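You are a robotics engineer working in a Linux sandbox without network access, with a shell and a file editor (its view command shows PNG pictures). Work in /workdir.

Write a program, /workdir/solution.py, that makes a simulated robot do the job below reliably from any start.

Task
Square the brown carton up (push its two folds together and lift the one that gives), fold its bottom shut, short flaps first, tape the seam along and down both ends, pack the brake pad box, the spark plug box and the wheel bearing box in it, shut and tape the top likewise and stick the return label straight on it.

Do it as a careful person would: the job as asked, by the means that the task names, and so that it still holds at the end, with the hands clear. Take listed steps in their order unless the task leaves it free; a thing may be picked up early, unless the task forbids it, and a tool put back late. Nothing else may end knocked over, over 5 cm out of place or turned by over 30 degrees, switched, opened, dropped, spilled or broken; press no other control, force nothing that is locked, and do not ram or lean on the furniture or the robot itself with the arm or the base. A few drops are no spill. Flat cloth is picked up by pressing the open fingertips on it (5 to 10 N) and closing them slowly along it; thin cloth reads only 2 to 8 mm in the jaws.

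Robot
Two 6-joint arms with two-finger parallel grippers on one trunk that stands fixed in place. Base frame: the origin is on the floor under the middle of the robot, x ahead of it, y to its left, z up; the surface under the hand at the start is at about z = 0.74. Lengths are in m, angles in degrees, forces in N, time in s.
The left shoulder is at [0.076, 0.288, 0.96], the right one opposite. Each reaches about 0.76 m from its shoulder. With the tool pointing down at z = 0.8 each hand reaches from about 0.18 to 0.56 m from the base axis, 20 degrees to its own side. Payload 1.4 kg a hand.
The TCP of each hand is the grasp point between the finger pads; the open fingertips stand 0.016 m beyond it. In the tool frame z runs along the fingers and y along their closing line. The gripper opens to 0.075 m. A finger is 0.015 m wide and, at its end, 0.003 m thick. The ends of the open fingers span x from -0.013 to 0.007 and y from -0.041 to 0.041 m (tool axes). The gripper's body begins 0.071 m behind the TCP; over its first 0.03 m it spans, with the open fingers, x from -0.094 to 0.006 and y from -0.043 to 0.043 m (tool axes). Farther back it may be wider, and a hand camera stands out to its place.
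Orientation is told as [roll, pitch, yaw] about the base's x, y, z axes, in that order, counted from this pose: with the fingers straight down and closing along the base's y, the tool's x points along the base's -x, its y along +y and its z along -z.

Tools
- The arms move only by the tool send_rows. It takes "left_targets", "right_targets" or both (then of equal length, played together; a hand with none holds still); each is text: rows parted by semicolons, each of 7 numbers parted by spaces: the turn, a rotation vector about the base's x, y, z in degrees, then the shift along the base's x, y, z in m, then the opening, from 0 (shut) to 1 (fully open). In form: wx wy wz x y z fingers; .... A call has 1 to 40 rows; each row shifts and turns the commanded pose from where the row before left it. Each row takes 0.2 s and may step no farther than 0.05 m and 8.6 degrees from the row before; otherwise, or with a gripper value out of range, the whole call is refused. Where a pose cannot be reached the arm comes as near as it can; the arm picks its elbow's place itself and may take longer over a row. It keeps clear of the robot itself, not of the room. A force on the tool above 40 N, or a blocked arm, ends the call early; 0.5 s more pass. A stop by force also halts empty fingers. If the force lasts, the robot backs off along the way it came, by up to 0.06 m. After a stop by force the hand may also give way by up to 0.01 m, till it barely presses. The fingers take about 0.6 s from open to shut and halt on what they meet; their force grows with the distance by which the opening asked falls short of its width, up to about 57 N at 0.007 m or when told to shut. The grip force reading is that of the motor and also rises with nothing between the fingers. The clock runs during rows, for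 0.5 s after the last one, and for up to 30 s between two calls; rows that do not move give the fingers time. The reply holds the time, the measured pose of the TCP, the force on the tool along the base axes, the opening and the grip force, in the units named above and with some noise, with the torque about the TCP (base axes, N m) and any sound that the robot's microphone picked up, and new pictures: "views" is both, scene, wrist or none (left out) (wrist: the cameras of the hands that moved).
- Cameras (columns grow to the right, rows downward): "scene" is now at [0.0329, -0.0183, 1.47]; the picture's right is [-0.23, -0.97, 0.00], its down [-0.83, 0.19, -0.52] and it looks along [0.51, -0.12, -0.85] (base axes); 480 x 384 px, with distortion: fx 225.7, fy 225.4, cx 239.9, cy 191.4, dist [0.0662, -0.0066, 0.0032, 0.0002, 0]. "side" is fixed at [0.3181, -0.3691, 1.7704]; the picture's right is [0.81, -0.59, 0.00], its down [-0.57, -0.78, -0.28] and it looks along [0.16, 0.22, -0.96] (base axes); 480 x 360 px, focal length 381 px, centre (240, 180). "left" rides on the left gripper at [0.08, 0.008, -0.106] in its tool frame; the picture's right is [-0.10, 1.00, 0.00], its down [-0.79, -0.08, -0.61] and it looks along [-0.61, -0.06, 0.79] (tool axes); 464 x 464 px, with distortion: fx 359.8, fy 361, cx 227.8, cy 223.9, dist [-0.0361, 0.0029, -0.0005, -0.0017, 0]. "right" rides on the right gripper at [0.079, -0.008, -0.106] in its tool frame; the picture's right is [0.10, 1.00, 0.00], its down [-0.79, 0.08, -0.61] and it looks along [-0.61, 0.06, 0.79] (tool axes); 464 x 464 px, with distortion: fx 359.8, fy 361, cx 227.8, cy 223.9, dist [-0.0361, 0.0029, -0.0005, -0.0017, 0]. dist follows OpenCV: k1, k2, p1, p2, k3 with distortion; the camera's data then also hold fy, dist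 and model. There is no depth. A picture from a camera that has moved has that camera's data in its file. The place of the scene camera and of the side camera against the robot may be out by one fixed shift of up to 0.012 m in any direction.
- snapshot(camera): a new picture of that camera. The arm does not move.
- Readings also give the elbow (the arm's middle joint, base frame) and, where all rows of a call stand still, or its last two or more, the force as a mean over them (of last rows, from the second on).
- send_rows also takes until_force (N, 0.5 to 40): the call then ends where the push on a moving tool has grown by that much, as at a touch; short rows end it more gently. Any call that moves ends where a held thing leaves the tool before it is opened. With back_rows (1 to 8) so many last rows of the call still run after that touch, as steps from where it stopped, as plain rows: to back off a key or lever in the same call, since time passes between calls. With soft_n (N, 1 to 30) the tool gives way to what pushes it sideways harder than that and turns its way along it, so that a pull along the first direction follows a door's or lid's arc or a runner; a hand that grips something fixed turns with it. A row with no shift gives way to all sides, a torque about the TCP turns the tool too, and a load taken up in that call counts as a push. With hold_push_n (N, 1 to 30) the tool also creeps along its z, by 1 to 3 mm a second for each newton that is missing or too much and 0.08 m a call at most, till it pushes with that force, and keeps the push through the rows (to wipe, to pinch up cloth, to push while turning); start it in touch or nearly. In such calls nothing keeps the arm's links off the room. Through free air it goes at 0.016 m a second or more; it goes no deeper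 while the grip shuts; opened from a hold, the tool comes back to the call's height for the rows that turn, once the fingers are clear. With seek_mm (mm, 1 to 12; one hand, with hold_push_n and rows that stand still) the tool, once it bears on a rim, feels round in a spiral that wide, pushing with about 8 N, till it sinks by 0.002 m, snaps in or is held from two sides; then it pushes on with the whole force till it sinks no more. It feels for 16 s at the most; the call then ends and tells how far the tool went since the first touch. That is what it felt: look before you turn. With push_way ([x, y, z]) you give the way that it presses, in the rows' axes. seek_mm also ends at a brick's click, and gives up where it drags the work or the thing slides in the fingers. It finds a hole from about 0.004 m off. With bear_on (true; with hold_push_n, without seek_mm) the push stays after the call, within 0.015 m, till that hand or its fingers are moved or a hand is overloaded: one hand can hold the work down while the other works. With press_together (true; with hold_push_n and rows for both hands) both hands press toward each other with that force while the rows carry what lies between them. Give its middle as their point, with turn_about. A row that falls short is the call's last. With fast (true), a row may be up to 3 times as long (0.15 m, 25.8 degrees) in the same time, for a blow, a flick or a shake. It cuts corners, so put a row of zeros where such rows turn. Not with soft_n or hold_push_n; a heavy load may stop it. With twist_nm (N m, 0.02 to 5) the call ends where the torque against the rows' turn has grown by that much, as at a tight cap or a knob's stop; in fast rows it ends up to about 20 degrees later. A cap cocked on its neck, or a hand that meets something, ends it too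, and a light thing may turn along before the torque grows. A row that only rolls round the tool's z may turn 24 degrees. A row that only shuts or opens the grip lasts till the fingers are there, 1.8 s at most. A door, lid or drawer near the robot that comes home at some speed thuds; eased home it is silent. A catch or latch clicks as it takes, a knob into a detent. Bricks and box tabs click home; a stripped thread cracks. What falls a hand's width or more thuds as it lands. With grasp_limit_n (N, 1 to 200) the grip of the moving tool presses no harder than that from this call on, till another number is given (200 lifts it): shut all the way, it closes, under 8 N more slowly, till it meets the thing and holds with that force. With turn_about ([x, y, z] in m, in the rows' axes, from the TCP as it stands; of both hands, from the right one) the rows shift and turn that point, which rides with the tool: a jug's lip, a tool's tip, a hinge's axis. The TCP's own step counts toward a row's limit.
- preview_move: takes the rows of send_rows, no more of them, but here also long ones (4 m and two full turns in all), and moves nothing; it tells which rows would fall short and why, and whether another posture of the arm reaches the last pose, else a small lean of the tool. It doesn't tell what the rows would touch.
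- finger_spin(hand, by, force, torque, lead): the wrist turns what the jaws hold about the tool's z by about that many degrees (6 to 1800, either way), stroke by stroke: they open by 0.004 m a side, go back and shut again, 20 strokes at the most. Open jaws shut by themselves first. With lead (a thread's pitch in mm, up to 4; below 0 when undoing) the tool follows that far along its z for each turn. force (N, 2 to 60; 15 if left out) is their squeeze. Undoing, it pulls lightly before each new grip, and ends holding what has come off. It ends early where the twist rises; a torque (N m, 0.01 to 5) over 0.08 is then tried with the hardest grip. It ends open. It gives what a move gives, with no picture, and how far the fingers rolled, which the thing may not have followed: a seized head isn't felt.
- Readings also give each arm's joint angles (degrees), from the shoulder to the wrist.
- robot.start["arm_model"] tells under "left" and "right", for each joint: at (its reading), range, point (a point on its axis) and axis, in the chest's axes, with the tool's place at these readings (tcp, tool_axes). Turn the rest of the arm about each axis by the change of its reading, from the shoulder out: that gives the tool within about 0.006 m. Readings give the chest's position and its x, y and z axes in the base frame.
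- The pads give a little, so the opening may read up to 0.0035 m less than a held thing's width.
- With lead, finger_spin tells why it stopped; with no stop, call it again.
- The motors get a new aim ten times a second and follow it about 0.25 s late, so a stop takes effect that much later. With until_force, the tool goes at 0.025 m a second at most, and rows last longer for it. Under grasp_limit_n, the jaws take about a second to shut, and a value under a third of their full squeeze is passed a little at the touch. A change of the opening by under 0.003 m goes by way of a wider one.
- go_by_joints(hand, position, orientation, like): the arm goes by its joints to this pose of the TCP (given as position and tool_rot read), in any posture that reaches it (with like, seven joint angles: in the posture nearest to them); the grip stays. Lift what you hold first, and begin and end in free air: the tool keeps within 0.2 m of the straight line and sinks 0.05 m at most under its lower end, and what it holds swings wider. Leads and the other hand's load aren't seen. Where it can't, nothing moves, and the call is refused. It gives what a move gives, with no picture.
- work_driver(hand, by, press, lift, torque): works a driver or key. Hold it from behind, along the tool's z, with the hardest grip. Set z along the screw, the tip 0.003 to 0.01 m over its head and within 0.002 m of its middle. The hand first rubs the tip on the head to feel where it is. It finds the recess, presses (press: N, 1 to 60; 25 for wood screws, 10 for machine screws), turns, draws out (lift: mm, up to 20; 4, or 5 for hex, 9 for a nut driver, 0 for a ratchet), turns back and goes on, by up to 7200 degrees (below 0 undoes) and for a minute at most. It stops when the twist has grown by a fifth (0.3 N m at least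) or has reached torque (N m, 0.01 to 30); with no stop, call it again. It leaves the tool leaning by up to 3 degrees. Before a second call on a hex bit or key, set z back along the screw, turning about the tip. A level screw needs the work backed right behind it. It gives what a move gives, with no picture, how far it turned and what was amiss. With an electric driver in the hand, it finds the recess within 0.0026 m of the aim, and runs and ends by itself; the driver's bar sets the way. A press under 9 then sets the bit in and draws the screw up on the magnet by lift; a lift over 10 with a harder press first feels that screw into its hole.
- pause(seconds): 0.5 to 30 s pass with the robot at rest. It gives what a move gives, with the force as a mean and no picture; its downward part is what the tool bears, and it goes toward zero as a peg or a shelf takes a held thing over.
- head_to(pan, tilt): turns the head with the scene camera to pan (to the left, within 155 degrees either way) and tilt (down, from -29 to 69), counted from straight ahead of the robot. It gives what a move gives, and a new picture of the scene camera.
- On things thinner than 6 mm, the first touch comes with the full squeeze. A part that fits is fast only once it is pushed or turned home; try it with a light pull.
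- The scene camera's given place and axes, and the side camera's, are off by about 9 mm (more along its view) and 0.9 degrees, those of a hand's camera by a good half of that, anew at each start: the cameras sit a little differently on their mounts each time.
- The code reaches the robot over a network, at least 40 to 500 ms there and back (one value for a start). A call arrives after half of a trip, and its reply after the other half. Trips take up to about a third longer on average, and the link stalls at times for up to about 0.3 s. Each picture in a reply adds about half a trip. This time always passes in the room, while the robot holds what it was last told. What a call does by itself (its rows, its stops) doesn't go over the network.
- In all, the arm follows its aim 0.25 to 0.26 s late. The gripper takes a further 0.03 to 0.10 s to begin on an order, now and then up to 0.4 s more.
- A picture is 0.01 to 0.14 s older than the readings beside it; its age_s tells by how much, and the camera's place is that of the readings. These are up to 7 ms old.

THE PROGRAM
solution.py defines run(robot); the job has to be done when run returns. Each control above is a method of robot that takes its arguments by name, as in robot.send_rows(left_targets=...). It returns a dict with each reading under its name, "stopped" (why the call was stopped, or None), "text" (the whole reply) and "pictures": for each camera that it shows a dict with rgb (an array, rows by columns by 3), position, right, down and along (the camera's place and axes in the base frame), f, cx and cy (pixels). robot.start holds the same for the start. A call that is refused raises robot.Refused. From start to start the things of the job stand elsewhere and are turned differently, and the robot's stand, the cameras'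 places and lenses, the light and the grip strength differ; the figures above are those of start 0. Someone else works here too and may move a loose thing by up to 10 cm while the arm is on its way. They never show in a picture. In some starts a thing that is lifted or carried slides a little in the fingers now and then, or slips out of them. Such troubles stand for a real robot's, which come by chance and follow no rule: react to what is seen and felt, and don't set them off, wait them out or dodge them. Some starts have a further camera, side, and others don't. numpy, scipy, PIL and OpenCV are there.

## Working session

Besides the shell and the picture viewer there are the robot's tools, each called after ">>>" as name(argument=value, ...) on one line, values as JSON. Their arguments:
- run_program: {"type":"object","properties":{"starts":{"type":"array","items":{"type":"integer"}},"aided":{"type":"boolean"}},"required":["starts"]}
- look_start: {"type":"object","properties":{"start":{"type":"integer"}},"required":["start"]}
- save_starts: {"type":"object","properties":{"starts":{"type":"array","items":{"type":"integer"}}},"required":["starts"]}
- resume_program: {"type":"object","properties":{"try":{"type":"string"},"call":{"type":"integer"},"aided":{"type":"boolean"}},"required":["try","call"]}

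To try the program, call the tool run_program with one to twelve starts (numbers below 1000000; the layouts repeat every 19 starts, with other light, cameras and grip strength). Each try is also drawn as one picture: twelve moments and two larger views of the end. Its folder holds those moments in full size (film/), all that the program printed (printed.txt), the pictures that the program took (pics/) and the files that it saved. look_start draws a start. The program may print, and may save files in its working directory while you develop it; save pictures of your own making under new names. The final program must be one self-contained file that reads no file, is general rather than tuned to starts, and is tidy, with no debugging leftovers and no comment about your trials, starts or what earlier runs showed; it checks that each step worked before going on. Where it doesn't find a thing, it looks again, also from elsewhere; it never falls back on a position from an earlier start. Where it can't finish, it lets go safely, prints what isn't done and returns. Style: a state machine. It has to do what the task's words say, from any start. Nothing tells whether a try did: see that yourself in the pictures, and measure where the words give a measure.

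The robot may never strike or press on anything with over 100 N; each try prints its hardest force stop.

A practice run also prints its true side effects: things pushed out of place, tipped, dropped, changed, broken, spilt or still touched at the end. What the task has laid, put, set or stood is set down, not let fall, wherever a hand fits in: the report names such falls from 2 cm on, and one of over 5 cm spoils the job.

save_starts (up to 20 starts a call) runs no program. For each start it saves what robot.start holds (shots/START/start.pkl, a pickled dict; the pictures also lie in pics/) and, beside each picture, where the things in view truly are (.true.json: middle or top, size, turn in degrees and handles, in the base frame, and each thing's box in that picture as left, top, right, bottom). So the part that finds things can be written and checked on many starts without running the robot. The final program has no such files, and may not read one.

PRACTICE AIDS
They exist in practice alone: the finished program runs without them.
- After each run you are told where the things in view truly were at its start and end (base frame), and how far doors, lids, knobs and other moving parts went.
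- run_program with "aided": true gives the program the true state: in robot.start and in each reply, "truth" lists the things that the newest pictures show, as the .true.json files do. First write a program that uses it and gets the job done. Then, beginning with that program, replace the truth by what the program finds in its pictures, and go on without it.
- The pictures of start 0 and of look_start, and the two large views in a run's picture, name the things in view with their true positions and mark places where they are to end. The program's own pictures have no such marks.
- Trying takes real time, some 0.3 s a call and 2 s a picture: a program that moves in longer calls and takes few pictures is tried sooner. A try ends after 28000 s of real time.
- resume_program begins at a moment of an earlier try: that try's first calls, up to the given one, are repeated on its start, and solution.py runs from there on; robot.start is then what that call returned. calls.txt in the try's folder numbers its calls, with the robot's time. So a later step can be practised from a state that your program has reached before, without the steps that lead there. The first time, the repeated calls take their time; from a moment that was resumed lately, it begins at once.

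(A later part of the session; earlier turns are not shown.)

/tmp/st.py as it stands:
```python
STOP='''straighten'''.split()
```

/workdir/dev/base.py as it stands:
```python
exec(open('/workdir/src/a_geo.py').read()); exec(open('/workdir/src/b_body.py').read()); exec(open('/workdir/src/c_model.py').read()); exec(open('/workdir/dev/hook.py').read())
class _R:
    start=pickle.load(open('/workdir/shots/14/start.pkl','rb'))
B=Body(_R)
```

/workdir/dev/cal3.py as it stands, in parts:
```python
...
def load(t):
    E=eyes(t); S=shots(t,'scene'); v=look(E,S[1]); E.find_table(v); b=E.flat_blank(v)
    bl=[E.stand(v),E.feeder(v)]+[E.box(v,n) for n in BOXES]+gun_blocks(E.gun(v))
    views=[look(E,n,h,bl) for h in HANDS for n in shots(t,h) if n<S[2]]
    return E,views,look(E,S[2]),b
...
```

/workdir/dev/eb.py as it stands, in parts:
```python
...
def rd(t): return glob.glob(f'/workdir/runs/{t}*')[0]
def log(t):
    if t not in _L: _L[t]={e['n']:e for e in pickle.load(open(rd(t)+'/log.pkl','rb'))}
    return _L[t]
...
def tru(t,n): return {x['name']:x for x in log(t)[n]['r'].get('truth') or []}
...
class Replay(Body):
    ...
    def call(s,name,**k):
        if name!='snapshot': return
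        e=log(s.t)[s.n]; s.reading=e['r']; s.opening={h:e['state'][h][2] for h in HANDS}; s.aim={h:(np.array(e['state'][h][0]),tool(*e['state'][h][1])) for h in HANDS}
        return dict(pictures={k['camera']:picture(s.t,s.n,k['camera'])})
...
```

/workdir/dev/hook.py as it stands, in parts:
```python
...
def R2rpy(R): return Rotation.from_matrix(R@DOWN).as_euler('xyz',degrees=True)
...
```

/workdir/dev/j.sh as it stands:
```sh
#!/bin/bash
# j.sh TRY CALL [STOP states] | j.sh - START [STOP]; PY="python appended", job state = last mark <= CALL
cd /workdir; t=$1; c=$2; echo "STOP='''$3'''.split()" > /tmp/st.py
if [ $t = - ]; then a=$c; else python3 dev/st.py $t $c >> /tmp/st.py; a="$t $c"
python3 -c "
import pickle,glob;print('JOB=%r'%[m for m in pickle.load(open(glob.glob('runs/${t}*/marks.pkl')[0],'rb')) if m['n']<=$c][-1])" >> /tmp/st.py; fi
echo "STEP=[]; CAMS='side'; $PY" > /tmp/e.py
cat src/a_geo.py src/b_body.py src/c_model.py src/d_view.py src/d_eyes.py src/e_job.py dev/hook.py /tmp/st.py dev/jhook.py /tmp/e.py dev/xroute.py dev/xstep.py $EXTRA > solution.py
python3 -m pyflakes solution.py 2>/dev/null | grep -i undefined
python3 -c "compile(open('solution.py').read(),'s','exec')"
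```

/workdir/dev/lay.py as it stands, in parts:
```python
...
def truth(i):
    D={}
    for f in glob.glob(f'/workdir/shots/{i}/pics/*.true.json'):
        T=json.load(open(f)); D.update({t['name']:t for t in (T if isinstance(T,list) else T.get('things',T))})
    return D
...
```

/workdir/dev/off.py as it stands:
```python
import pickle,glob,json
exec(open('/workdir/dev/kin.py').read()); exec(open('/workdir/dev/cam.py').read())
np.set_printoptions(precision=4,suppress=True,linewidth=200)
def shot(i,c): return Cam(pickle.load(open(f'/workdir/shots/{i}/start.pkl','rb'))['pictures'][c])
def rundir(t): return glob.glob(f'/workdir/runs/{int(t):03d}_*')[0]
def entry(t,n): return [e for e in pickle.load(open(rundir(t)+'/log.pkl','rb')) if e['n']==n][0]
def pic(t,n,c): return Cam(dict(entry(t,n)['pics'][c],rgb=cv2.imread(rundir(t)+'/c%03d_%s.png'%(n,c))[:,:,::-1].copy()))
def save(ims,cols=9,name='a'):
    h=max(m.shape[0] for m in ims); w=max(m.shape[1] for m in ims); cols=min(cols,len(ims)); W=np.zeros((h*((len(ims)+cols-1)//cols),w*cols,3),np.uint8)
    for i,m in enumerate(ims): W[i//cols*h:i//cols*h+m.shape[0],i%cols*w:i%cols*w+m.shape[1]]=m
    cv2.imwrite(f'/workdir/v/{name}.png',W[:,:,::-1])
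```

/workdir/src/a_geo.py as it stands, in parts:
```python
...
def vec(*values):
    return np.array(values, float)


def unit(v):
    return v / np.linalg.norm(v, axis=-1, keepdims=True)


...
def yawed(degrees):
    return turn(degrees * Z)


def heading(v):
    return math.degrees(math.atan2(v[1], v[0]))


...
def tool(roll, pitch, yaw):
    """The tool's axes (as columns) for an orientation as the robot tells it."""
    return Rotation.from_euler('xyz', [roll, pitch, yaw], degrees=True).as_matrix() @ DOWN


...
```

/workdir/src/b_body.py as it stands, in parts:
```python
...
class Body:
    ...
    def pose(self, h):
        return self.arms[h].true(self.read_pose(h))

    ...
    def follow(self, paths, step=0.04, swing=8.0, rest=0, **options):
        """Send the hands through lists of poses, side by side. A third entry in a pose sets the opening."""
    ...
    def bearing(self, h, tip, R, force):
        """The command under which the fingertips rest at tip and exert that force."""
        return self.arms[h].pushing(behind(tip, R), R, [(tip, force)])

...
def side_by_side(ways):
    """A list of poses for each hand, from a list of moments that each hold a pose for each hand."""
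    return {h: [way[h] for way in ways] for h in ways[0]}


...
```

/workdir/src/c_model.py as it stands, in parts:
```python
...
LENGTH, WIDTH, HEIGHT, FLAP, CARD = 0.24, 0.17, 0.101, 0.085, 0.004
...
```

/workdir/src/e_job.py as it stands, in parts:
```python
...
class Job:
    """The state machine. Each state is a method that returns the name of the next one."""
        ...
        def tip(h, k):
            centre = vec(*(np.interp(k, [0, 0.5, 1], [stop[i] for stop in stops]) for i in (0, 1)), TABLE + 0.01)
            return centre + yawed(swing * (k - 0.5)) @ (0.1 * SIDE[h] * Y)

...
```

```bash
cd /workdir && cat >> dev/jhook.py <<'EOF'

_sc=Job.see_carton
def see_carton(s):
    try: c=_sc(s)
    finally:
        T=s.body.truth(); t=T.get('brown carton',{})
    fl=' '.join('%s %.0f'%(''.join(w[0] for w in n.split()[2:]),t['now']) for n,t in T.items() if 'now' in t and abs(t['now'])>2.5)
    if t: print('   K',s.body.n,(c.centre[:2]*1e3).round().astype(int),round(heading(c.axes[:,0])),np.round(c.flaps).astype(int),'| true',(np.array(t['centre'][:2])*1e3).round().astype(int),round(t['yaw']),fl)
    return c
Job.see_carton=see_carton
EOF
dev/j.sh - 14 "done"
```

```text
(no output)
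```

>>> run_program(starts=[14], aided=true)

```text
start 14: the program ran to its end; ended at 135 s after 57 calls; force stops 1, the hardest at 40 N; side effects: rt carton right is still touched; rt carton left is still touched; picture: runs/077_start14/film.png
truly, at the start (base frame, m): brown carton middle [0.46, -0.06, 0.742], turned -90.0 degrees; brake pad box middle [0.321, 0.267, 0.757], turned -93.0 degrees; brown carton inside top [0.415, -0.06, 0.828], turned -90.0 degrees; spark plug box middle [0.365, 0.119, 0.753], turned -65.0 degrees; wheel bearing box middle [0.545, 0.323, 0.752], turned 61.0 degrees; return label middle [0.585, 0.19, 0.815], turned -90.0 degrees; brown carton front bottom flap middle [0.366, -0.06, 0.742], turned to 0.0 degrees (shut 90.0, open 0.0); brown carton left bottom flap middle [0.37, -0.025, 0.749], turned to 0.0 degrees (shut 90.0, open 0.0); brown carton back bottom flap middle [0.366, -0.23, 0.752], turned to 0.0 degrees (shut 90.0, open 0.0); brown carton left wall middle [0.46, -0.025, 0.749], turned to 2.0 degrees (shut 90.0, open 0.0); brown carton back wall middle [0.46, -0.23, 0.752], turned to 178.0 degrees (shut 90.0, open 0.0); brown carton left top flap middle [0.55, -0.025, 0.749], turned to 0.0 degrees (shut 90.0, open 0.0); brown carton front top flap middle [0.554, -0.06, 0.742], turned to 0.0 degrees (shut 90.0, open 0.0); label feeder middle [0.611, 0.19, 0.777], turned -90.0 degrees; brown carton back top flap middle [0.554, -0.23, 0.752], turned to 0.0 degrees (shut 90.0, open 0.0)
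truly, at the end (base frame, m): brown carton middle [0.405, -0.174, 0.743], turned -80.0 degrees; brake pad box middle [0.321, 0.267, 0.757], turned -93.0 degrees; brown carton inside top [0.362, -0.181, 0.83], turned -80.0 degrees; spark plug box middle [0.365, 0.119, 0.753], turned -66.0 degrees; wheel bearing box middle [0.545, 0.323, 0.752], turned 61.0 degrees; return label middle [0.585, 0.19, 0.815], turned -90.0 degrees; brown carton right wall middle [0.43, -0.316, 0.826], turned to 74.1 degrees (shut 90.0, open 0.0); brown carton left wall middle [0.389, -0.076, 0.827], turned to 74.1 degrees (shut 90.0, open 0.0); brown carton right bottom flap middle [0.342, -0.332, 0.827], turned to -0.1 degrees (shut 90.0, open 0.0); brown carton left bottom flap middle [0.3, -0.092, 0.828], turned to 0.0 degrees (shut 90.0, open 0.0); brown carton right top flap middle [0.519, -0.301, 0.825], turned to -0.1 degrees (shut 90.0, open 0.0); brown carton left top flap middle [0.477, -0.061, 0.826], turned to 0.1 degrees (shut 90.0, open 0.0); brown carton back wall middle [0.414, -0.219, 0.91], turned to 105.9 degrees (shut 90.0, open 0.0); brown carton back bottom flap middle [0.322, -0.235, 0.911], turned to 0.0 degrees (shut 90.0, open 0.0); brown carton front bottom flap middle [0.312, -0.19, 0.745], turned to 1.1 degrees (shut 90.0, open 0.0); brown carton back top flap middle [0.507, -0.203, 0.909], turned to 0.0 degrees (shut 90.0, open 0.0)
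truly, parts that move: brown carton front bottom flap turns from 90 (shut) to 0 (open) degrees: 0 at the start, 0 to 1.1 on the way, 1.1 at the end; brown carton left bottom flap turns from 90 (shut) to 0 (open) degrees: 0 at the start, 0 to 0 on the way, 0 at the end; brown carton back bottom flap turns from 90 (shut) to 0 (open) degrees: 0 at the start, 0 to 0 on the way, 0 at the end; brown carton left wall turns from 90 (shut) to 0 (open) degrees: 2 at the start, 2 to 77.6 on the way, 74.1 at the end; brown carton back wall turns from 90 (shut) to 0 (open) degrees: 178 at the start, 102.4 to 178 on the way, 105.9 at the end; brown carton left top flap turns from 90 (shut) to 0 (open) degrees: 0 at the start, 0 to 0.1 on the way, 0.1 at the end; brown carton front top flap turns from 90 (shut) to 0 (open) degrees: 0 at the start, 0 to 0.4 on the way, 0.4 at the end; brown carton back top flap turns from 90 (shut) to 0 (open) degrees: 0 at the start, 0 to 0 on the way, 0 at the end
## 0 survey
   calibrated 16 1.0 1.3 0 [ 0.007 -0.007 -2.533  0.652] [ 0.2 -5.5  5.9  0.2  0.4  1.3] [-0.4  1.1 -3.5 -0.2  0.6 -0.3] [-1.5 -8.7 11.6  0.1 -0.4 -0.6] [-0.6  0.1  0.1 -2.2 -1.7 -0.5] [-1.   0.5 -0.1  0.8 -1.5 -3.4]
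   vs|feeder [  6 -15] -1|spark [ 7 -9] -0|brake [12 -7] -8|bearing [ 12 -16] -3|gun [-8 -7] 3|blank [  2 -10] -1
## 40 clear
## 40 straighten
## 49 straighten
## 49 square
TROUBLE 57 a move was cut short: stopped in row 40 (right hand): the force on the tool passed its limit at 40 N (the readings are from after the stop); the commanded pose is now the measured one [] [1532, 2059, 299]
```

View /workdir/runs/077_start14/film.png

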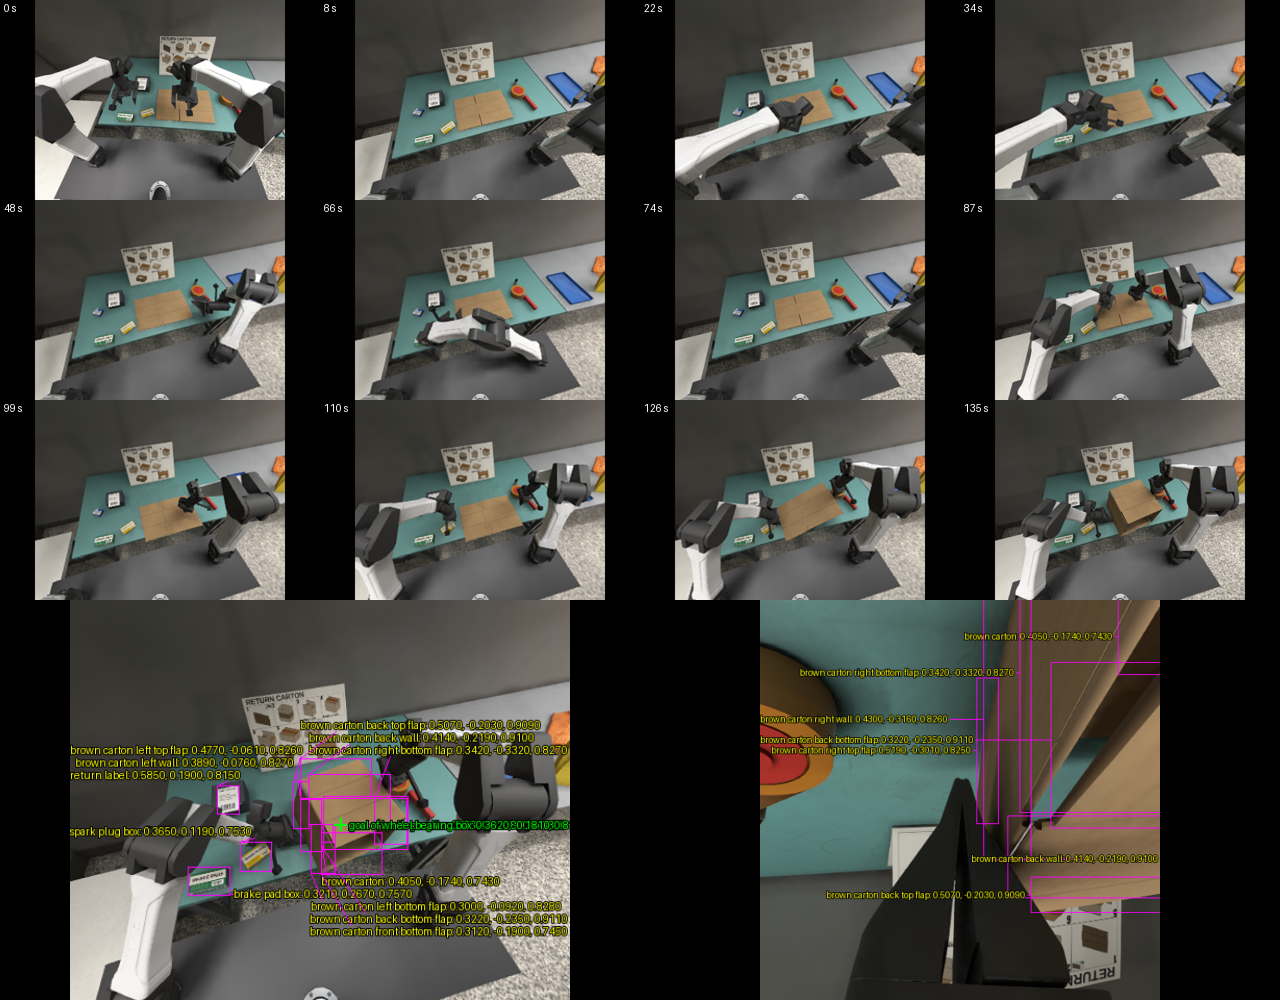

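```bash
cd /workdir && sed -n 48,60p runs/077_start14/calls.txt | cut -c1-220; cat dev/lg.py dev/eb.py; sed -n 1532p solution.py
```

```text
48 103.1 s send_rows
49 103.2 s snapshot
50 107.5 s send_rows
51 110.0 s send_rows
52 110.2 s snapshot
53 112.1 s send_rows
54 117.4 s send_rows
55 121.5 s send_rows
56 125.8 s send_rows
57 134.7 s send_rows
import sys
exec(open('/workdir/dev/off.py').read())
t=sys.argv[1]
for n in sys.argv[2:]:
    e=entry(t,int(n)); r=e['r']
    for h in('left','right'): print(n,h[0],'cmd',np.round(e['state'][h][0],3),np.round(e['state'][h][1]),'is',np.round(r[h+'_position'],3),np.round(r[h+'_tool_rot']),'F',np.round(r[h+'_ft_force']),r[h+'_opening'])
import sys,json,glob,time
exec(open('/workdir/dev/base.py').read()); exec(open('/workdir/src/d_view.py').read())
def start(i): return pickle.load(open(f'/workdir/shots/{i}/start.pkl','rb'))
def truth0(i):
    D={}
    for f in glob.glob(f'/workdir/shots/{i}/pics/*.true.json'):
        T=json.load(open(f)); D.update({t['name']:t for t in (T if isinstance(T,list) else T.get('things',T))})
    return D
_L={}
def rd(t): return glob.glob(f'/workdir/runs/{t}*')[0]
def log(t):
    if t not in _L: _L[t]={e['n']:e for e in pickle.load(open(rd(t)+'/log.pkl','rb'))}
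    return _L[t]
def picture(t,n,c): return dict(log(t)[n]['pics'][c],rgb=cv2.imread(rd(t)+'/c%03d_%s.png'%(n,c))[:,:,::-1].copy())
def tru(t,n): return {x['name']:x for x in log(t)[n]['r'].get('truth') or []}
def save(ims,cols=9,name='a'):
    h=max(m.shape[0] for m in ims); w=max(m.shape[1] for m in ims); cols=min(cols,len(ims)); W=np.zeros((h*((len(ims)+cols-1)//cols),w*cols,3),np.uint8)
    for i,m in enumerate(ims): W[i//cols*h:i//cols*h+m.shape[0],i%cols*w:i%cols*w+m.shape[1]]=np.clip(m if m.ndim==3 else m[...,None],0,255)
    cv2.imwrite(f'/workdir/v/{name}.png',W[:,:,::-1])
def draw(v,blocks,k=1,crop=None,image=None):
    im=cv2.resize(np.clip(v.rgb if image is None else np.dstack([image*255]*3),0,255).astype(np.uint8),None,fx=k,fy=k,interpolation=cv2.INTER_CUBIC)
    for bl in blocks:
        c=v.contour(bl)
        for u,r in zip(c.pixel,c.rim): cv2.circle(im,tuple(np.round(((u+.5)*k-.5)*16).astype(int)),16,(255,0,0) if r else (0,0,255),-1,shift=4)
    if crop is not None:
        u=np.clip((v.project(crop[0])*k).astype(int)-crop[1]//2,0,np.array(im.shape[1::-1])-crop[1]); im=im[u[1]:u[1]+crop[1],u[0]:u[0]+crop[1]]
    return im
exec(open('/workdir/src/d_eyes.py').read())
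class Replay(Body):
    def __init__(s,t):
        L=log(t); s.t=t; r=dict(L[min(L)]['r']); r.setdefault('arm_model',ARM); r.setdefault('chest position',[0,0,.96])
        Body.__init__(s,type('R',(),dict(start=r))); s.n=None
    def call(s,name,**k):
        if name!='snapshot': return
        e=log(s.t)[s.n]; s.reading=e['r']; s.opening={h:e['state'][h][2] for h in HANDS}; s.aim={h:(np.array(e['state'][h][0]),tool(*e['state'][h][1])) for h in HANDS}
        return dict(pictures={k['camera']:picture(s.t,s.n,k['camera'])})
def eyes(t): return Eyes(Replay(t))
def look(E,n,cam='scene',screens=()): E.body.n=n; return E.look(cam,screens)
def shots(t,cam): return [n for n,e in log(t).items() if cam in e['pics']]
        body.follow(side_by_side(way), step=0.008, swing=3)
```

```bash
cd /workdir && python3 dev/lg.py 077 52 53 54 55 56 57; cat > /tmp/a.py <<'EOF'
exec(open('/workdir/dev/eb.py').read())
for n in (40,49,52):
    T=tru('077',n); print(n,{k:(v['centre'],v.get('yaw')) for k,v in T.items() if k in('brown carton','red tape gun')})
M=pickle.load(open(rd('077')+'/marks.pkl','rb'))
print(M[-1]['job']['blank'],M[-1]['job']['gun'],M[-1]['job']['work_x'])
print(log('077')[56]['r']['text'])
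EOF
python3 /tmp/a.py
```

```text
52 l cmd [0.382 0.052 0.803] [-14. -10.  -1.] is [0.383 0.062 0.809] [-12. -10.   0.] F [1. 1. 2.] 0.0
52 r cmd [ 0.376 -0.421  0.801] [ 14. -10.  -1.] is [ 0.384 -0.419  0.811] [ 13. -12.   3.] F [0. 0. 0.] 0.0
53 l cmd [0.372 0.062 0.74 ] [-12.  -8.  -1.] is [0.379 0.064 0.753] [-11.  -9.   0.] F [ 0. -1.  2.] 0.0
53 r cmd [ 0.372 -0.42   0.746] [14. -9. -1.] is [ 0.382 -0.417  0.757] [ 14. -12.   3.] F [-1.  0.  5.] 0.0
54 l cmd [ 0.384 -0.057  0.786] [-31. -14.  -3.] is [0.374 0.027 0.754] [-14.  -9.  -0.] F [-1. 15.  2.] 0.0
54 r cmd [ 0.342 -0.308  0.764] [34. -1. -2.] is [ 0.382 -0.386  0.757] [ 16. -12.   4.] F [  1. -19.   6.] 0.0
55 l cmd [ 0.384 -0.058  0.789] [-31. -14.  -3.] is [0.373 0.028 0.755] [-14.  -9.  -0.] F [-2. 15.  2.] 0.0
55 r cmd [ 0.35  -0.298  0.837] [33. -3. -2.] is [ 0.389 -0.378  0.82 ] [ 14. -14.   5.] F [  0. -19.   0.] 0.0
56 l cmd [0.375 0.021 0.749] [-25.  -9.  -2.] is [0.375 0.04  0.751] [-20.  -7.   2.] F [1. 4. 8.] 0.0
56 r cmd [ 0.372 -0.274  0.897] [28. -8. -1.] is [ 0.409 -0.349  0.897] [ 10. -19.   6.] F [  1. -18.   5.] 0.0
57 l cmd [ 0.378 -0.055  0.748] [-51.  -5.   1.] is [ 0.381 -0.047  0.743] [-49.  -3.   3.] F [ 2. -2. -2.] 0.0
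57 r cmd [ 0.419 -0.352  0.885] [ 13. -21.   1.] is [ 0.425 -0.345  0.888] [ 13. -23.   6.] F [ 1. -2. -2.] 0.0
40 {'brown carton': ([0.46, -0.06, 0.742], -90.0), 'red tape gun': ([0.484, -0.481, 0.769], 10.0)}
49 {'brown carton': ([0.384, -0.094, 0.742], -89.0), 'red tape gun': ([0.484, -0.481, 0.769], 10.0)}
52 {'brown carton': ([0.384, -0.094, 0.742], -89.0), 'red tape gun': ([0.484, -0.481, 0.769], 10.0)}
('$N', 'Blank', [('$A', [0.384330379290236, 0.01927510847064351, 0.74]), ('$A', [[0.013259822609240754, -0.9999120846876346, 0.0], [0.9999120846876346, 0.013259822609240754, 0.0], [0.0, 0.0, 1.0]]), 2.8876278228492676]) (('$A', [0.5096651884682902, -0.47110104768706845, 0.769]), ('$A', [[0.9749550645287437, -0.2224019382778682, 0.0], [0.2224019382778682, 0.9749550645287438, 0.0], [0.0, 0.0, 0.9999999999999999]])) 0.38999998569488525
t: 125.8
left_position: [0.3748, 0.0395, 0.7513]
left_tool_rot: [-20.4, -6.6, 2.3]
left_ft_force: [0.8, 4.1, 8.5]
left_ft_torque: [-0.02, 0.07, 0.2]
left_opening: 0.0
left_gripper_force: 35.3
left_joint angles: [30.8, 41.0, 0.0, 107.5, 14.8, 76.5, 33.9]
left_elbow: [0.2259, 0.2013, 1.1592]
right_position: [0.4087, -0.3488, 0.8967]
right_tool_rot: [10.1, -19.1, 5.8]
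right_ft_force: [1.2, -18.0, 4.8]
right_ft_torque: [-0.14, 0.01, 0.09]
right_opening: 0.0
right_gripper_force: 39.3
right_joint angles: [-13.1, 15.3, 0.0, 106.3, 43.4, 74.4, -18.5]
right_elbow: [0.1456, -0.3187, 1.2151]
left joints allow a turn about the tool's z of: [160.0, -80.0]
right joints allow a turn about the tool's z of: [140.0, -110.0]
chest position: [-0.0002, -0.0001, 0.96]
chest axes: [[1.0, 0.0, 0.0002], [0.0, 1.0, 0.0003], [-0.0002, -0.0003, 1.0]]
head pan, tilt: [-14.9, 55.0]
```

```bash
cd /workdir && ls runs | tr '\n' ' '; for t in 043 044 045 046 047; do grep -n "##" runs/${t}_*/printed.txt | tr '\n' ' '; echo; done; python3 dev/lg.py 043 12 13 14 15 16 17 18 19 20
```

```text
002_start3 003_start3 004_start3 005_start3 006_start3 007_start3 008_start14 009_start14 010_start14 011_start14 012_start14 013_start14 014_start14 015_start14 016_start14 017_start14 018_start14 019_start14 020_start14 021_start14 022_start14 023_start14 024_start14 025_start14 026_start14 027_start14 028_start14 029_start14 030_start14 031_start14 032_start14 033_start14 034_start14 035_start14 036_start14 037_start14 038_start14 039_start14 040_start14 041_start14 042_start14 043_start14 044_start14 045_start14 046_start14 047_start14 048_start14 049_start14 050_start14 051_start14 052_start14 053_start14 054_start14 055_start14 056_start14 057_start14 058_start14 059_start14 060_start14 061_start14 062_start14 063_start14 064_start14 065_start14 066_start14 067_start0 067_start10 067_start11 067_start13 067_start16 067_start2 067_start4 067_start7 068_start14 069_start14 070_start14 071_start14 072_start14 073_start14 074_start14 075_start13 075_start3 075_start8 076_start0 076_start11 076_start16 076_start7 077_start14 1:## 19 square 3:## 33 stand_up 
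1:## 19 square 3:## 33 stand_up 
1:## 33 stand_up 
1:## 33 stand_up 11:## 54 end 
1:## 33 stand_up 10:## 55 fold_short 12:## 64 fold_long 15:## 75 fold_long Traceback (most recent call last):
  File "/workdir/dev/lg.py", line 5, in <module>
    e=entry(t,int(n)); r=e['r']
  File "<string>", line 6, in entry
IndexError: list index out of range
```

```bash
cd /workdir && python3 dev/lg.py 044 22 23 24 25 26 27 28 29; sed -n 20,33p runs/044_start14/calls.txt; cat dev/off.py dev/base.py dev/st.py
```

```text
22 l cmd [0.446 0.101 0.738] [-12.  -8.  -0.] is [0.449 0.096 0.752] [-13.  -8.  -0.] F [ 0. -1.  6.] 0.0
22 r cmd [ 0.452 -0.38   0.744] [14. -9.  0.] is [ 0.455 -0.381  0.757] [ 14. -10.  -0.] F [-0. -1.  6.] 0.0
23 l cmd [ 0.449 -0.017  0.775] [-30. -12.  -3.] is [0.45  0.054 0.754] [-16. -10.  -1.] F [-2. 16.  3.] 0.0
23 r cmd [ 0.431 -0.263  0.762] [32. -4.  1.] is [ 0.456 -0.355  0.757] [ 14. -10.   0.] F [  0. -20.   6.] 0.0
24 l cmd [ 0.449 -0.022  0.775] [-29. -12.  -3.] is [0.45  0.055 0.754] [-15.  -9.  -1.] F [-2. 16.  3.] 0.0
24 r cmd [ 0.437 -0.254  0.835] [32. -5.  1.] is [ 0.459 -0.349  0.813] [ 14. -11.   1.] F [ -0. -21.   0.] 0.0
25 l cmd [0.447 0.056 0.743] [-25.  -9.  -1.] is [0.452 0.069 0.751] [-22.  -7.   2.] F [1. 4. 7.] 0.0
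25 r cmd [ 0.452 -0.235  0.893] [28. -9.  1.] is [ 0.474 -0.323  0.884] [ 11. -14.   0.] F [  1. -18.   5.] 0.0
26 l cmd [ 0.457 -0.054  0.765] [-59. -11.  -1.] is [ 0.461 -0.048  0.763] [-56. -11.   0.] F [0. 2. 0.] 0.0
26 r cmd [ 0.454 -0.238  0.878] [29. -9.  0.] is [ 0.456 -0.249  0.883] [ 27. -10.   1.] F [-0. -2.  2.] 0.0
27 l cmd [ 0.457 -0.054  0.764] [-61. -11.  -1.] is [ 0.461 -0.049  0.763] [-58. -11.   0.] F [ 0.  2. -0.] 0.0
27 r cmd [ 0.454 -0.233  0.875] [29. -9.  0.] is [ 0.455 -0.244  0.88 ] [ 27. -10.   1.] F [ 0. -1.  1.] 0.0
28 l cmd [0.457 0.076 0.834] [-61. -11.  -1.] is [0.46  0.077 0.823] [-60. -10.   0.] F [ 1.  0. -1.] 0.0
28 r cmd [ 0.454 -0.233  0.875] [29. -9.  0.] is [ 0.456 -0.24   0.88 ] [ 28. -10.   1.] F [ 1. -0.  1.] 0.0
29 l cmd [0.457 0.076 0.834] [-61. -11.  -1.] is [0.457 0.077 0.823] [-60.  -9.  -0.] F [ 1. -0. -2.] 0.0
29 r cmd [ 0.444 -0.18   0.823] [23. -7.  1.] is [ 0.454 -0.187  0.851] [25. -9.  0.] F [-1. -4.  9.] 0.0
20 34.8 s send_rows
21 38.7 s send_rows
22 40.4 s send_rows
23 45.7 s send_rows
24 49.8 s send_rows
25 54.1 s send_rows
26 62.8 s send_rows
27 63.7 s send_rows
28 66.4 s send_rows
29 70.8 s send_rows
30 75.6 s send_rows
31 79.8 s send_rows
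32 82.7 s send_rows
33 82.9 s snapshot
import pickle,glob,json
exec(open('/workdir/dev/kin.py').read()); exec(open('/workdir/dev/cam.py').read())
np.set_printoptions(precision=4,suppress=True,linewidth=200)
def shot(i,c): return Cam(pickle.load(open(f'/workdir/shots/{i}/start.pkl','rb'))['pictures'][c])
def rundir(t): return glob.glob(f'/workdir/runs/{int(t):03d}_*')[0]
def entry(t,n): return [e for e in pickle.load(open(rundir(t)+'/log.pkl','rb')) if e['n']==n][0]
def pic(t,n,c): return Cam(dict(entry(t,n)['pics'][c],rgb=cv2.imread(rundir(t)+'/c%03d_%s.png'%(n,c))[:,:,::-1].copy()))
def save(ims,cols=9,name='a'):
    h=max(m.shape[0] for m in ims); w=max(m.shape[1] for m in ims); cols=min(cols,len(ims)); W=np.zeros((h*((len(ims)+cols-1)//cols),w*cols,3),np.uint8)
    for i,m in enumerate(ims): W[i//cols*h:i//cols*h+m.shape[0],i%cols*w:i%cols*w+m.shape[1]]=m
    cv2.imwrite(f'/workdir/v/{name}.png',W[:,:,::-1])
exec(open('/workdir/src/a_geo.py').read()); exec(open('/workdir/src/b_body.py').read()); exec(open('/workdir/src/c_model.py').read()); exec(open('/workdir/dev/hook.py').read())
class _R:
    start=pickle.load(open('/workdir/shots/14/start.pkl','rb'))
B=Body(_R)
import sys,pickle,glob
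L=pickle.load(open(glob.glob(f'/workdir/runs/{sys.argv[1]}*/log.pkl')[0],'rb'))
e=[e for e in L if len(sys.argv)<3 or e['n']<=int(sys.argv[2])][-1]; print('STATE=%r'%e['state'])
```

```bash
cd /workdir && cat runs/009_start14/printed.txt | cut -c1-200 | head -50; ls dev; ls runs/009_start14 | head -30
```

```text
variant -14 14 r 3
  20 0.015 Fl [-2. 16.  3.] Fr [  2. -21.  -2.] roll -16.8 13.4 z 0.7538 0.7586 [0.459, -0.072, 0.742] 0 2.0 
  20 0.025 Fl [-1. 17.  4.] Fr [  0. -20.  -1.] roll -16.8 13.3 z 0.7538 0.7664 [0.46, -0.072, 0.742] 0 4.6 
  20 0.035 Fl [-2. 17.  3.] Fr [ -0. -20.  -1.] roll -16.7 13.3 z 0.7538 0.7786 [0.46, -0.072, 0.742] 0 8.8 
  20 0.050 Fl [-3. 16.  3.] Fr [ -1. -19.   1.] roll -16.7 13.3 z 0.7538 0.7951 [0.46, -0.072, 0.742] 0 14.5 
  20 0.070 Fl [-2. 16.  3.] Fr [  0. -18.   3.] roll -16.7 14.0 z 0.7538 0.8199 [0.46, -0.072, 0.742] 0 23.5 
{'left': ([0.444, -0.0304, 0.7815], [-31.591, -12.706, -3.57], 0.0), 'right': ([0.43055, -0.26352, 0.83787], [32.293, -4.375, 0.457], 0.0), 'n': 11}
aik.py
b.sh
base.py
cal1.py
cal2.py
cal3.py
cam.py
cart.py
dry.py
dry2.py
eb.py
gun.py
hook.py
j.sh
jhook.py
kin.py
last.sh
lay.py
layouts.json
lg.py
lib.py
mk.sh
mont.py
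off.py
ops.py
ops2.py
ops3.py
ops4.py
probe.py
rollp.py
rs.sh
st.py
stages.py
truth.py
x0.py
x1.py
x10.py
x2.py
x3.py
x4.py
x5.py
x6.py
x7.py
x8.py
x9.py
xroute.py
xslip.py
xstep.py
y1.py
y2.py
y3.py
y4.py
y5.py
c002_side.png
c006_left.png
c006_right.png
c007_left.png
c007_right.png
c008_left.png
c008_right.png
c009_left.png
c009_right.png
c010_left.png
c010_right.png
c011_side.png
calls.txt
film
film.png
log.pkl
pics
printed.txt
solution.py
```

```bash
cd /workdir && cat > /tmp/x.py <<'EOF'
def exp(self):
    body, blank = self.body, self.blank
    frame, fold = blank.axes @ yawed(-90), blank.fold.copy()
    def holding(angle, push, rl, rr, gap=0.0, down=0.0):
        a, radius = math.radians(angle), 0.171
        chord = vec(0, LENGTH + WIDTH * math.cos(a), -WIDTH * math.sin(a))
        right = fold + frame @ vec(0, -LENGTH - radius * math.cos(a) - gap, radius * math.sin(a) - 0.004)
        left = fold + frame @ vec(0, 0.004 + gap, -0.002)
        force = push * unit(chord) * (1, 1, 0) - down * Z
        return {'left': (*body.bearing('left', left, frame @ tool(-rl, -10, 0), frame @ vec(0, -force[1], -4)), 0),
                'right': (*body.bearing('right', right, frame @ tool(rr, -10, 0), frame @ force), 0)}
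    def rep(tag):
        body.call('snapshot',camera='scene'); T=body.truth(); c=T.get('brown carton',{})
        l,r=body.tip('left'),body.tip('right')
        print(body.n,tag,'F',body.force('left').round(),body.force('right').round(),'z %.3f %.3f d %.4f'%(l[2],r[2],np.linalg.norm(l-r)),'roll %.0f %.0f'%(R2rpy(body.pose('left')[1])[0],R2rpy(body.pose('right')[1])[0]),'tilt',c.get('tilt'),[T[k]['now'] for k in('brown carton left wall','brown carton right wall','brown carton back wall') if k in T])
    for push,rl,rr in ((20,14,14),(26,14,14),(20,20,14),(20,14,20),(20,9,9),(20,20,20)):
        body.follow(side_by_side([holding(0,0,rl,rr,0.01,2),holding(0, 8,rl,rr, down=2), holding(0, push,rl,rr, down=1)]), step=0.01, swing=3, rest=1)
        rep((push,rl,rr))
        body.follow(holding(10,push,rl,rr),step=0.004,swing=3,rest=1); rep('  up')
        body.follow(side_by_side([holding(0,push,rl,rr,down=3),holding(0,0,rl,rr,0.01,3)]),step=0.015,swing=3)
    return 'end'
Job.exp=exp
EOF
PY="JOB['state']='exp'" EXTRA=/tmp/x.py dev/j.sh 077 53 "end"
```

```text
(no output)
```

>>> resume_program(try="077_start14", call=53, aided=true)

```text
start 14: the program ran to its end; ended at 152 s after 20 calls; force stops 1, the hardest at 40 N; side effects: rt carton is still touched; picture: runs/078_start14/film.png
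truly, at the start (base frame, m): brown carton middle [0.46, -0.06, 0.742], turned -90.0 degrees; brake pad box middle [0.321, 0.267, 0.757], turned -93.0 degrees; brown carton inside top [0.415, -0.06, 0.828], turned -90.0 degrees; spark plug box middle [0.365, 0.119, 0.753], turned -65.0 degrees; wheel bearing box middle [0.545, 0.323, 0.752], turned 61.0 degrees; return label middle [0.585, 0.19, 0.815], turned -90.0 degrees; brown carton front bottom flap middle [0.366, -0.06, 0.742], turned to 0.0 degrees (shut 90.0, open 0.0); brown carton left bottom flap middle [0.37, -0.025, 0.749], turned to 0.0 degrees (shut 90.0, open 0.0); brown carton back bottom flap middle [0.366, -0.23, 0.752], turned to 0.0 degrees (shut 90.0, open 0.0); brown carton left wall middle [0.46, -0.025, 0.749], turned to 2.0 degrees (shut 90.0, open 0.0); brown carton back wall middle [0.46, -0.23, 0.752], turned to 178.0 degrees (shut 90.0, open 0.0); brown carton left top flap middle [0.55, -0.025, 0.749], turned to 0.0 degrees (shut 90.0, open 0.0); brown carton front top flap middle [0.554, -0.06, 0.742], turned to 0.0 degrees (shut 90.0, open 0.0); label feeder middle [0.611, 0.19, 0.777], turned -90.0 degrees; brown carton back top flap middle [0.554, -0.23, 0.752], turned to 0.0 degrees (shut 90.0, open 0.0)
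truly, at the end (base frame, m): brown carton middle [0.383, -0.086, 0.742], turned -89.0 degrees; brake pad box middle [0.321, 0.267, 0.757], turned -93.0 degrees; brown carton inside top [0.339, -0.087, 0.828], turned -89.0 degrees; spark plug box middle [0.365, 0.119, 0.753], turned -66.0 degrees; wheel bearing box middle [0.545, 0.323, 0.752], turned 61.0 degrees; return label middle [0.585, 0.19, 0.815], turned -90.0 degrees; brown carton left wall middle [0.383, -0.051, 0.749], turned to 2.0 degrees (shut 90.0, open 0.0); brown carton right wall middle [0.388, -0.291, 0.745], turned to 2.0 degrees (shut 90.0, open 0.0); brown carton left bottom flap middle [0.293, -0.053, 0.749], turned to 0.0 degrees (shut 90.0, open 0.0); brown carton right bottom flap middle [0.298, -0.293, 0.745], turned to -0.0 degrees (shut 90.0, open 0.0); brown carton left top flap middle [0.473, -0.049, 0.749], turned to 0.0 degrees (shut 90.0, open 0.0); brown carton back wall middle [0.387, -0.256, 0.752], turned to 178.0 degrees (shut 90.0, open 0.0); red tape gun middle [0.484, -0.481, 0.769], turned 10.0 degrees; brown carton front bottom flap middle [0.29, -0.088, 0.742], turned to 0.1 degrees (shut 90.0, open 0.0); brown carton back bottom flap middle [0.293, -0.258, 0.752], turned to 0.0 degrees (shut 90.0, open 0.0); brown carton front top flap middle [0.477, -0.084, 0.742], turned to 0.1 degrees (shut 90.0, open 0.0)
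truly, parts that move: brown carton front bottom flap turns from 90 (shut) to 0 (open) degrees: 0 at the start, 0 to 0.1 on the way, 0.1 at the end; brown carton left bottom flap turns from 90 (shut) to 0 (open) degrees: 0 at the start, 0 to 0 on the way, 0 at the end; brown carton back bottom flap turns from 90 (shut) to 0 (open) degrees: 0 at the start, 0 to 0 on the way, 0 at the end; brown carton left wall turns from 90 (shut) to 0 (open) degrees: 2 at the start, 2 to 8 on the way, 2 at the end; brown carton back wall turns from 90 (shut) to 0 (open) degrees: 178 at the start, 172 to 178 on the way, 178 at the end; brown carton left top flap turns from 90 (shut) to 0 (open) degrees: 0 at the start, 0 to 0 on the way, 0 at the end; brown carton front top flap turns from 90 (shut) to 0 (open) degrees: 0 at the start, 0 to 0.1 on the way, 0.1 at the end; brown carton back top flap turns from 90 (shut) to 0 (open) degrees: 0 at the start, 0 to 0 on the way, 0 at the end
## 53 exp
55 (20, 14, 14) F [-3. 17.  1.] [ -1. -18.   7.] z 0.742 0.739 d 0.3977 roll -17 14 tilt 0 [2.0, 178.0]
57   up F [-0. 18.  4.] [  1. -17.  -2.] z 0.742 0.756 d 0.3974 roll -17 15 tilt 2 [2.0, 178.0]
60 (26, 14, 14) F [-1. 23.  3.] [  0. -24.   6.] z 0.742 0.739 d 0.3936 roll -17 16 tilt 0 [2.0, 178.0]
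62   up F [-1. 23.  2.] [  0. -24.  -1.] z 0.742 0.758 d 0.3932 roll -17 16 tilt 0 [8.0, 172.0]
65 (20, 20, 14) F [-1. 18.  4.] [ -0. -19.   6.] z 0.741 0.739 d 0.3976 roll -23 16 tilt 0 [2.0, 178.0]
67   up F [-2. 18.  3.] [  2. -18.  -2.] z 0.741 0.758 d 0.3973 roll -23 15 tilt 2 [2.0, 178.0]
70 (20, 14, 20) F [-2. 18.  2.] [  1. -18.   5.] z 0.741 0.740 d 0.3975 roll -16 22 tilt 0 [2.0, 178.0]
72   up F [-2. 17.  1.] [  2. -18.  -0.] z 0.741 0.758 d 0.3971 roll -16 22 tilt 2 [2.0, 178.0]
TROUBLE 73 a move was cut short: stopped in row 5 (right hand): the force on the tool passed its limit at 40 N (the readings are from after the stop); the commanded pose is now the measured one [] [2084, 2061, 299]
```

```bash
cd /workdir && cat > /tmp/x.py <<'EOF'
def exp(self):
    body, blank = self.body, self.blank
    frame, fold = blank.axes @ yawed(-90), blank.fold.copy()
    def holding(angle, push, gap=0.0, height=0.0, down=0.0, slid=0.0):
        a, radius = math.radians(angle), np.interp(angle, [0, 25, 60, 100], [0.171, 0.168, 0.158, 0.148])
        origin, floating = fold - slid * blank.axes[:, 0], height > 0 or slid > 0
        chord = vec(0, LENGTH + WIDTH * math.cos(a), -WIDTH * math.sin(a))
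        right = origin + frame @ vec(0, -LENGTH - radius * math.cos(a) - gap, radius * math.sin(a) + height - 0.004)
        left = origin + frame @ vec(0, 0.004 + gap, height + (0.012 if slid else -0.002))
        force = push * unit(chord) * (1, 1, angle > 24) - down * Z
        roll = np.interp(angle, [45, 65, 95, 120], [14, 22, 42, 60]), np.interp(angle, [25, 80], [14, 28])
        return {'left': (*body.bearing('left', left, frame @ tool(-roll[0], -10, 0), frame @ vec(0, -0.95 * force[1], -4 * (not floating))), 0),
                'right': (*body.bearing('right', right, frame @ tool(roll[1], -10, 0), frame @ force), 0)}
    def rep(tag):
        body.call('snapshot',camera='scene'); T=body.truth(); c=T.get('brown carton',{})
        l,r=body.tip('left'),body.tip('right')
        print(body.n,tag,'F',body.force('left').round(),body.force('right').round(),l.round(3),r.round(3),'d %.4f'%np.linalg.norm(l-r),'roll %.0f %.0f'%(R2rpy(body.pose('left')[1])[0],R2rpy(body.pose('right')[1])[0]),c.get('centre'),c.get('yaw'),c.get('tilt'),[T[k]['now'] for k in('brown carton left wall',) if k in T])
    body.follow(side_by_side([holding(0, 8, down=2), holding(0, 26, down=1)]), step=0.008, swing=3, rest=1); rep(0)
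    middle = (body.tip('left') + body.tip('right')) / 2
    fold = fold + blank.axes[:, 0] * ((middle - fold) @ blank.axes[:, 0] + (LENGTH + WIDTH) / 2)
    fold[2] = body.tip('left')[2] + 0.002
    for a,p in {6:26,12:26,18:23,24:19,30:15,37:12,45:9,55:7,68:5}.items():
        body.follow(holding(a,p),step=0.006,swing=3); rep((a,p))
    for s in (0.001,.06,.12): body.follow(holding(68,4.5,slid=s),step=0.008,swing=3); rep(s)
    for a in (80,90,100,110,120): body.follow(holding(a,3,slid=.12),step=0.008,swing=3); rep(a)
    return 'end'
Job.exp=exp
EOF
PY="JOB['state']='exp'" EXTRA=/tmp/x.py dev/j.sh 077 53 "end"
```

```text
(no output)
```

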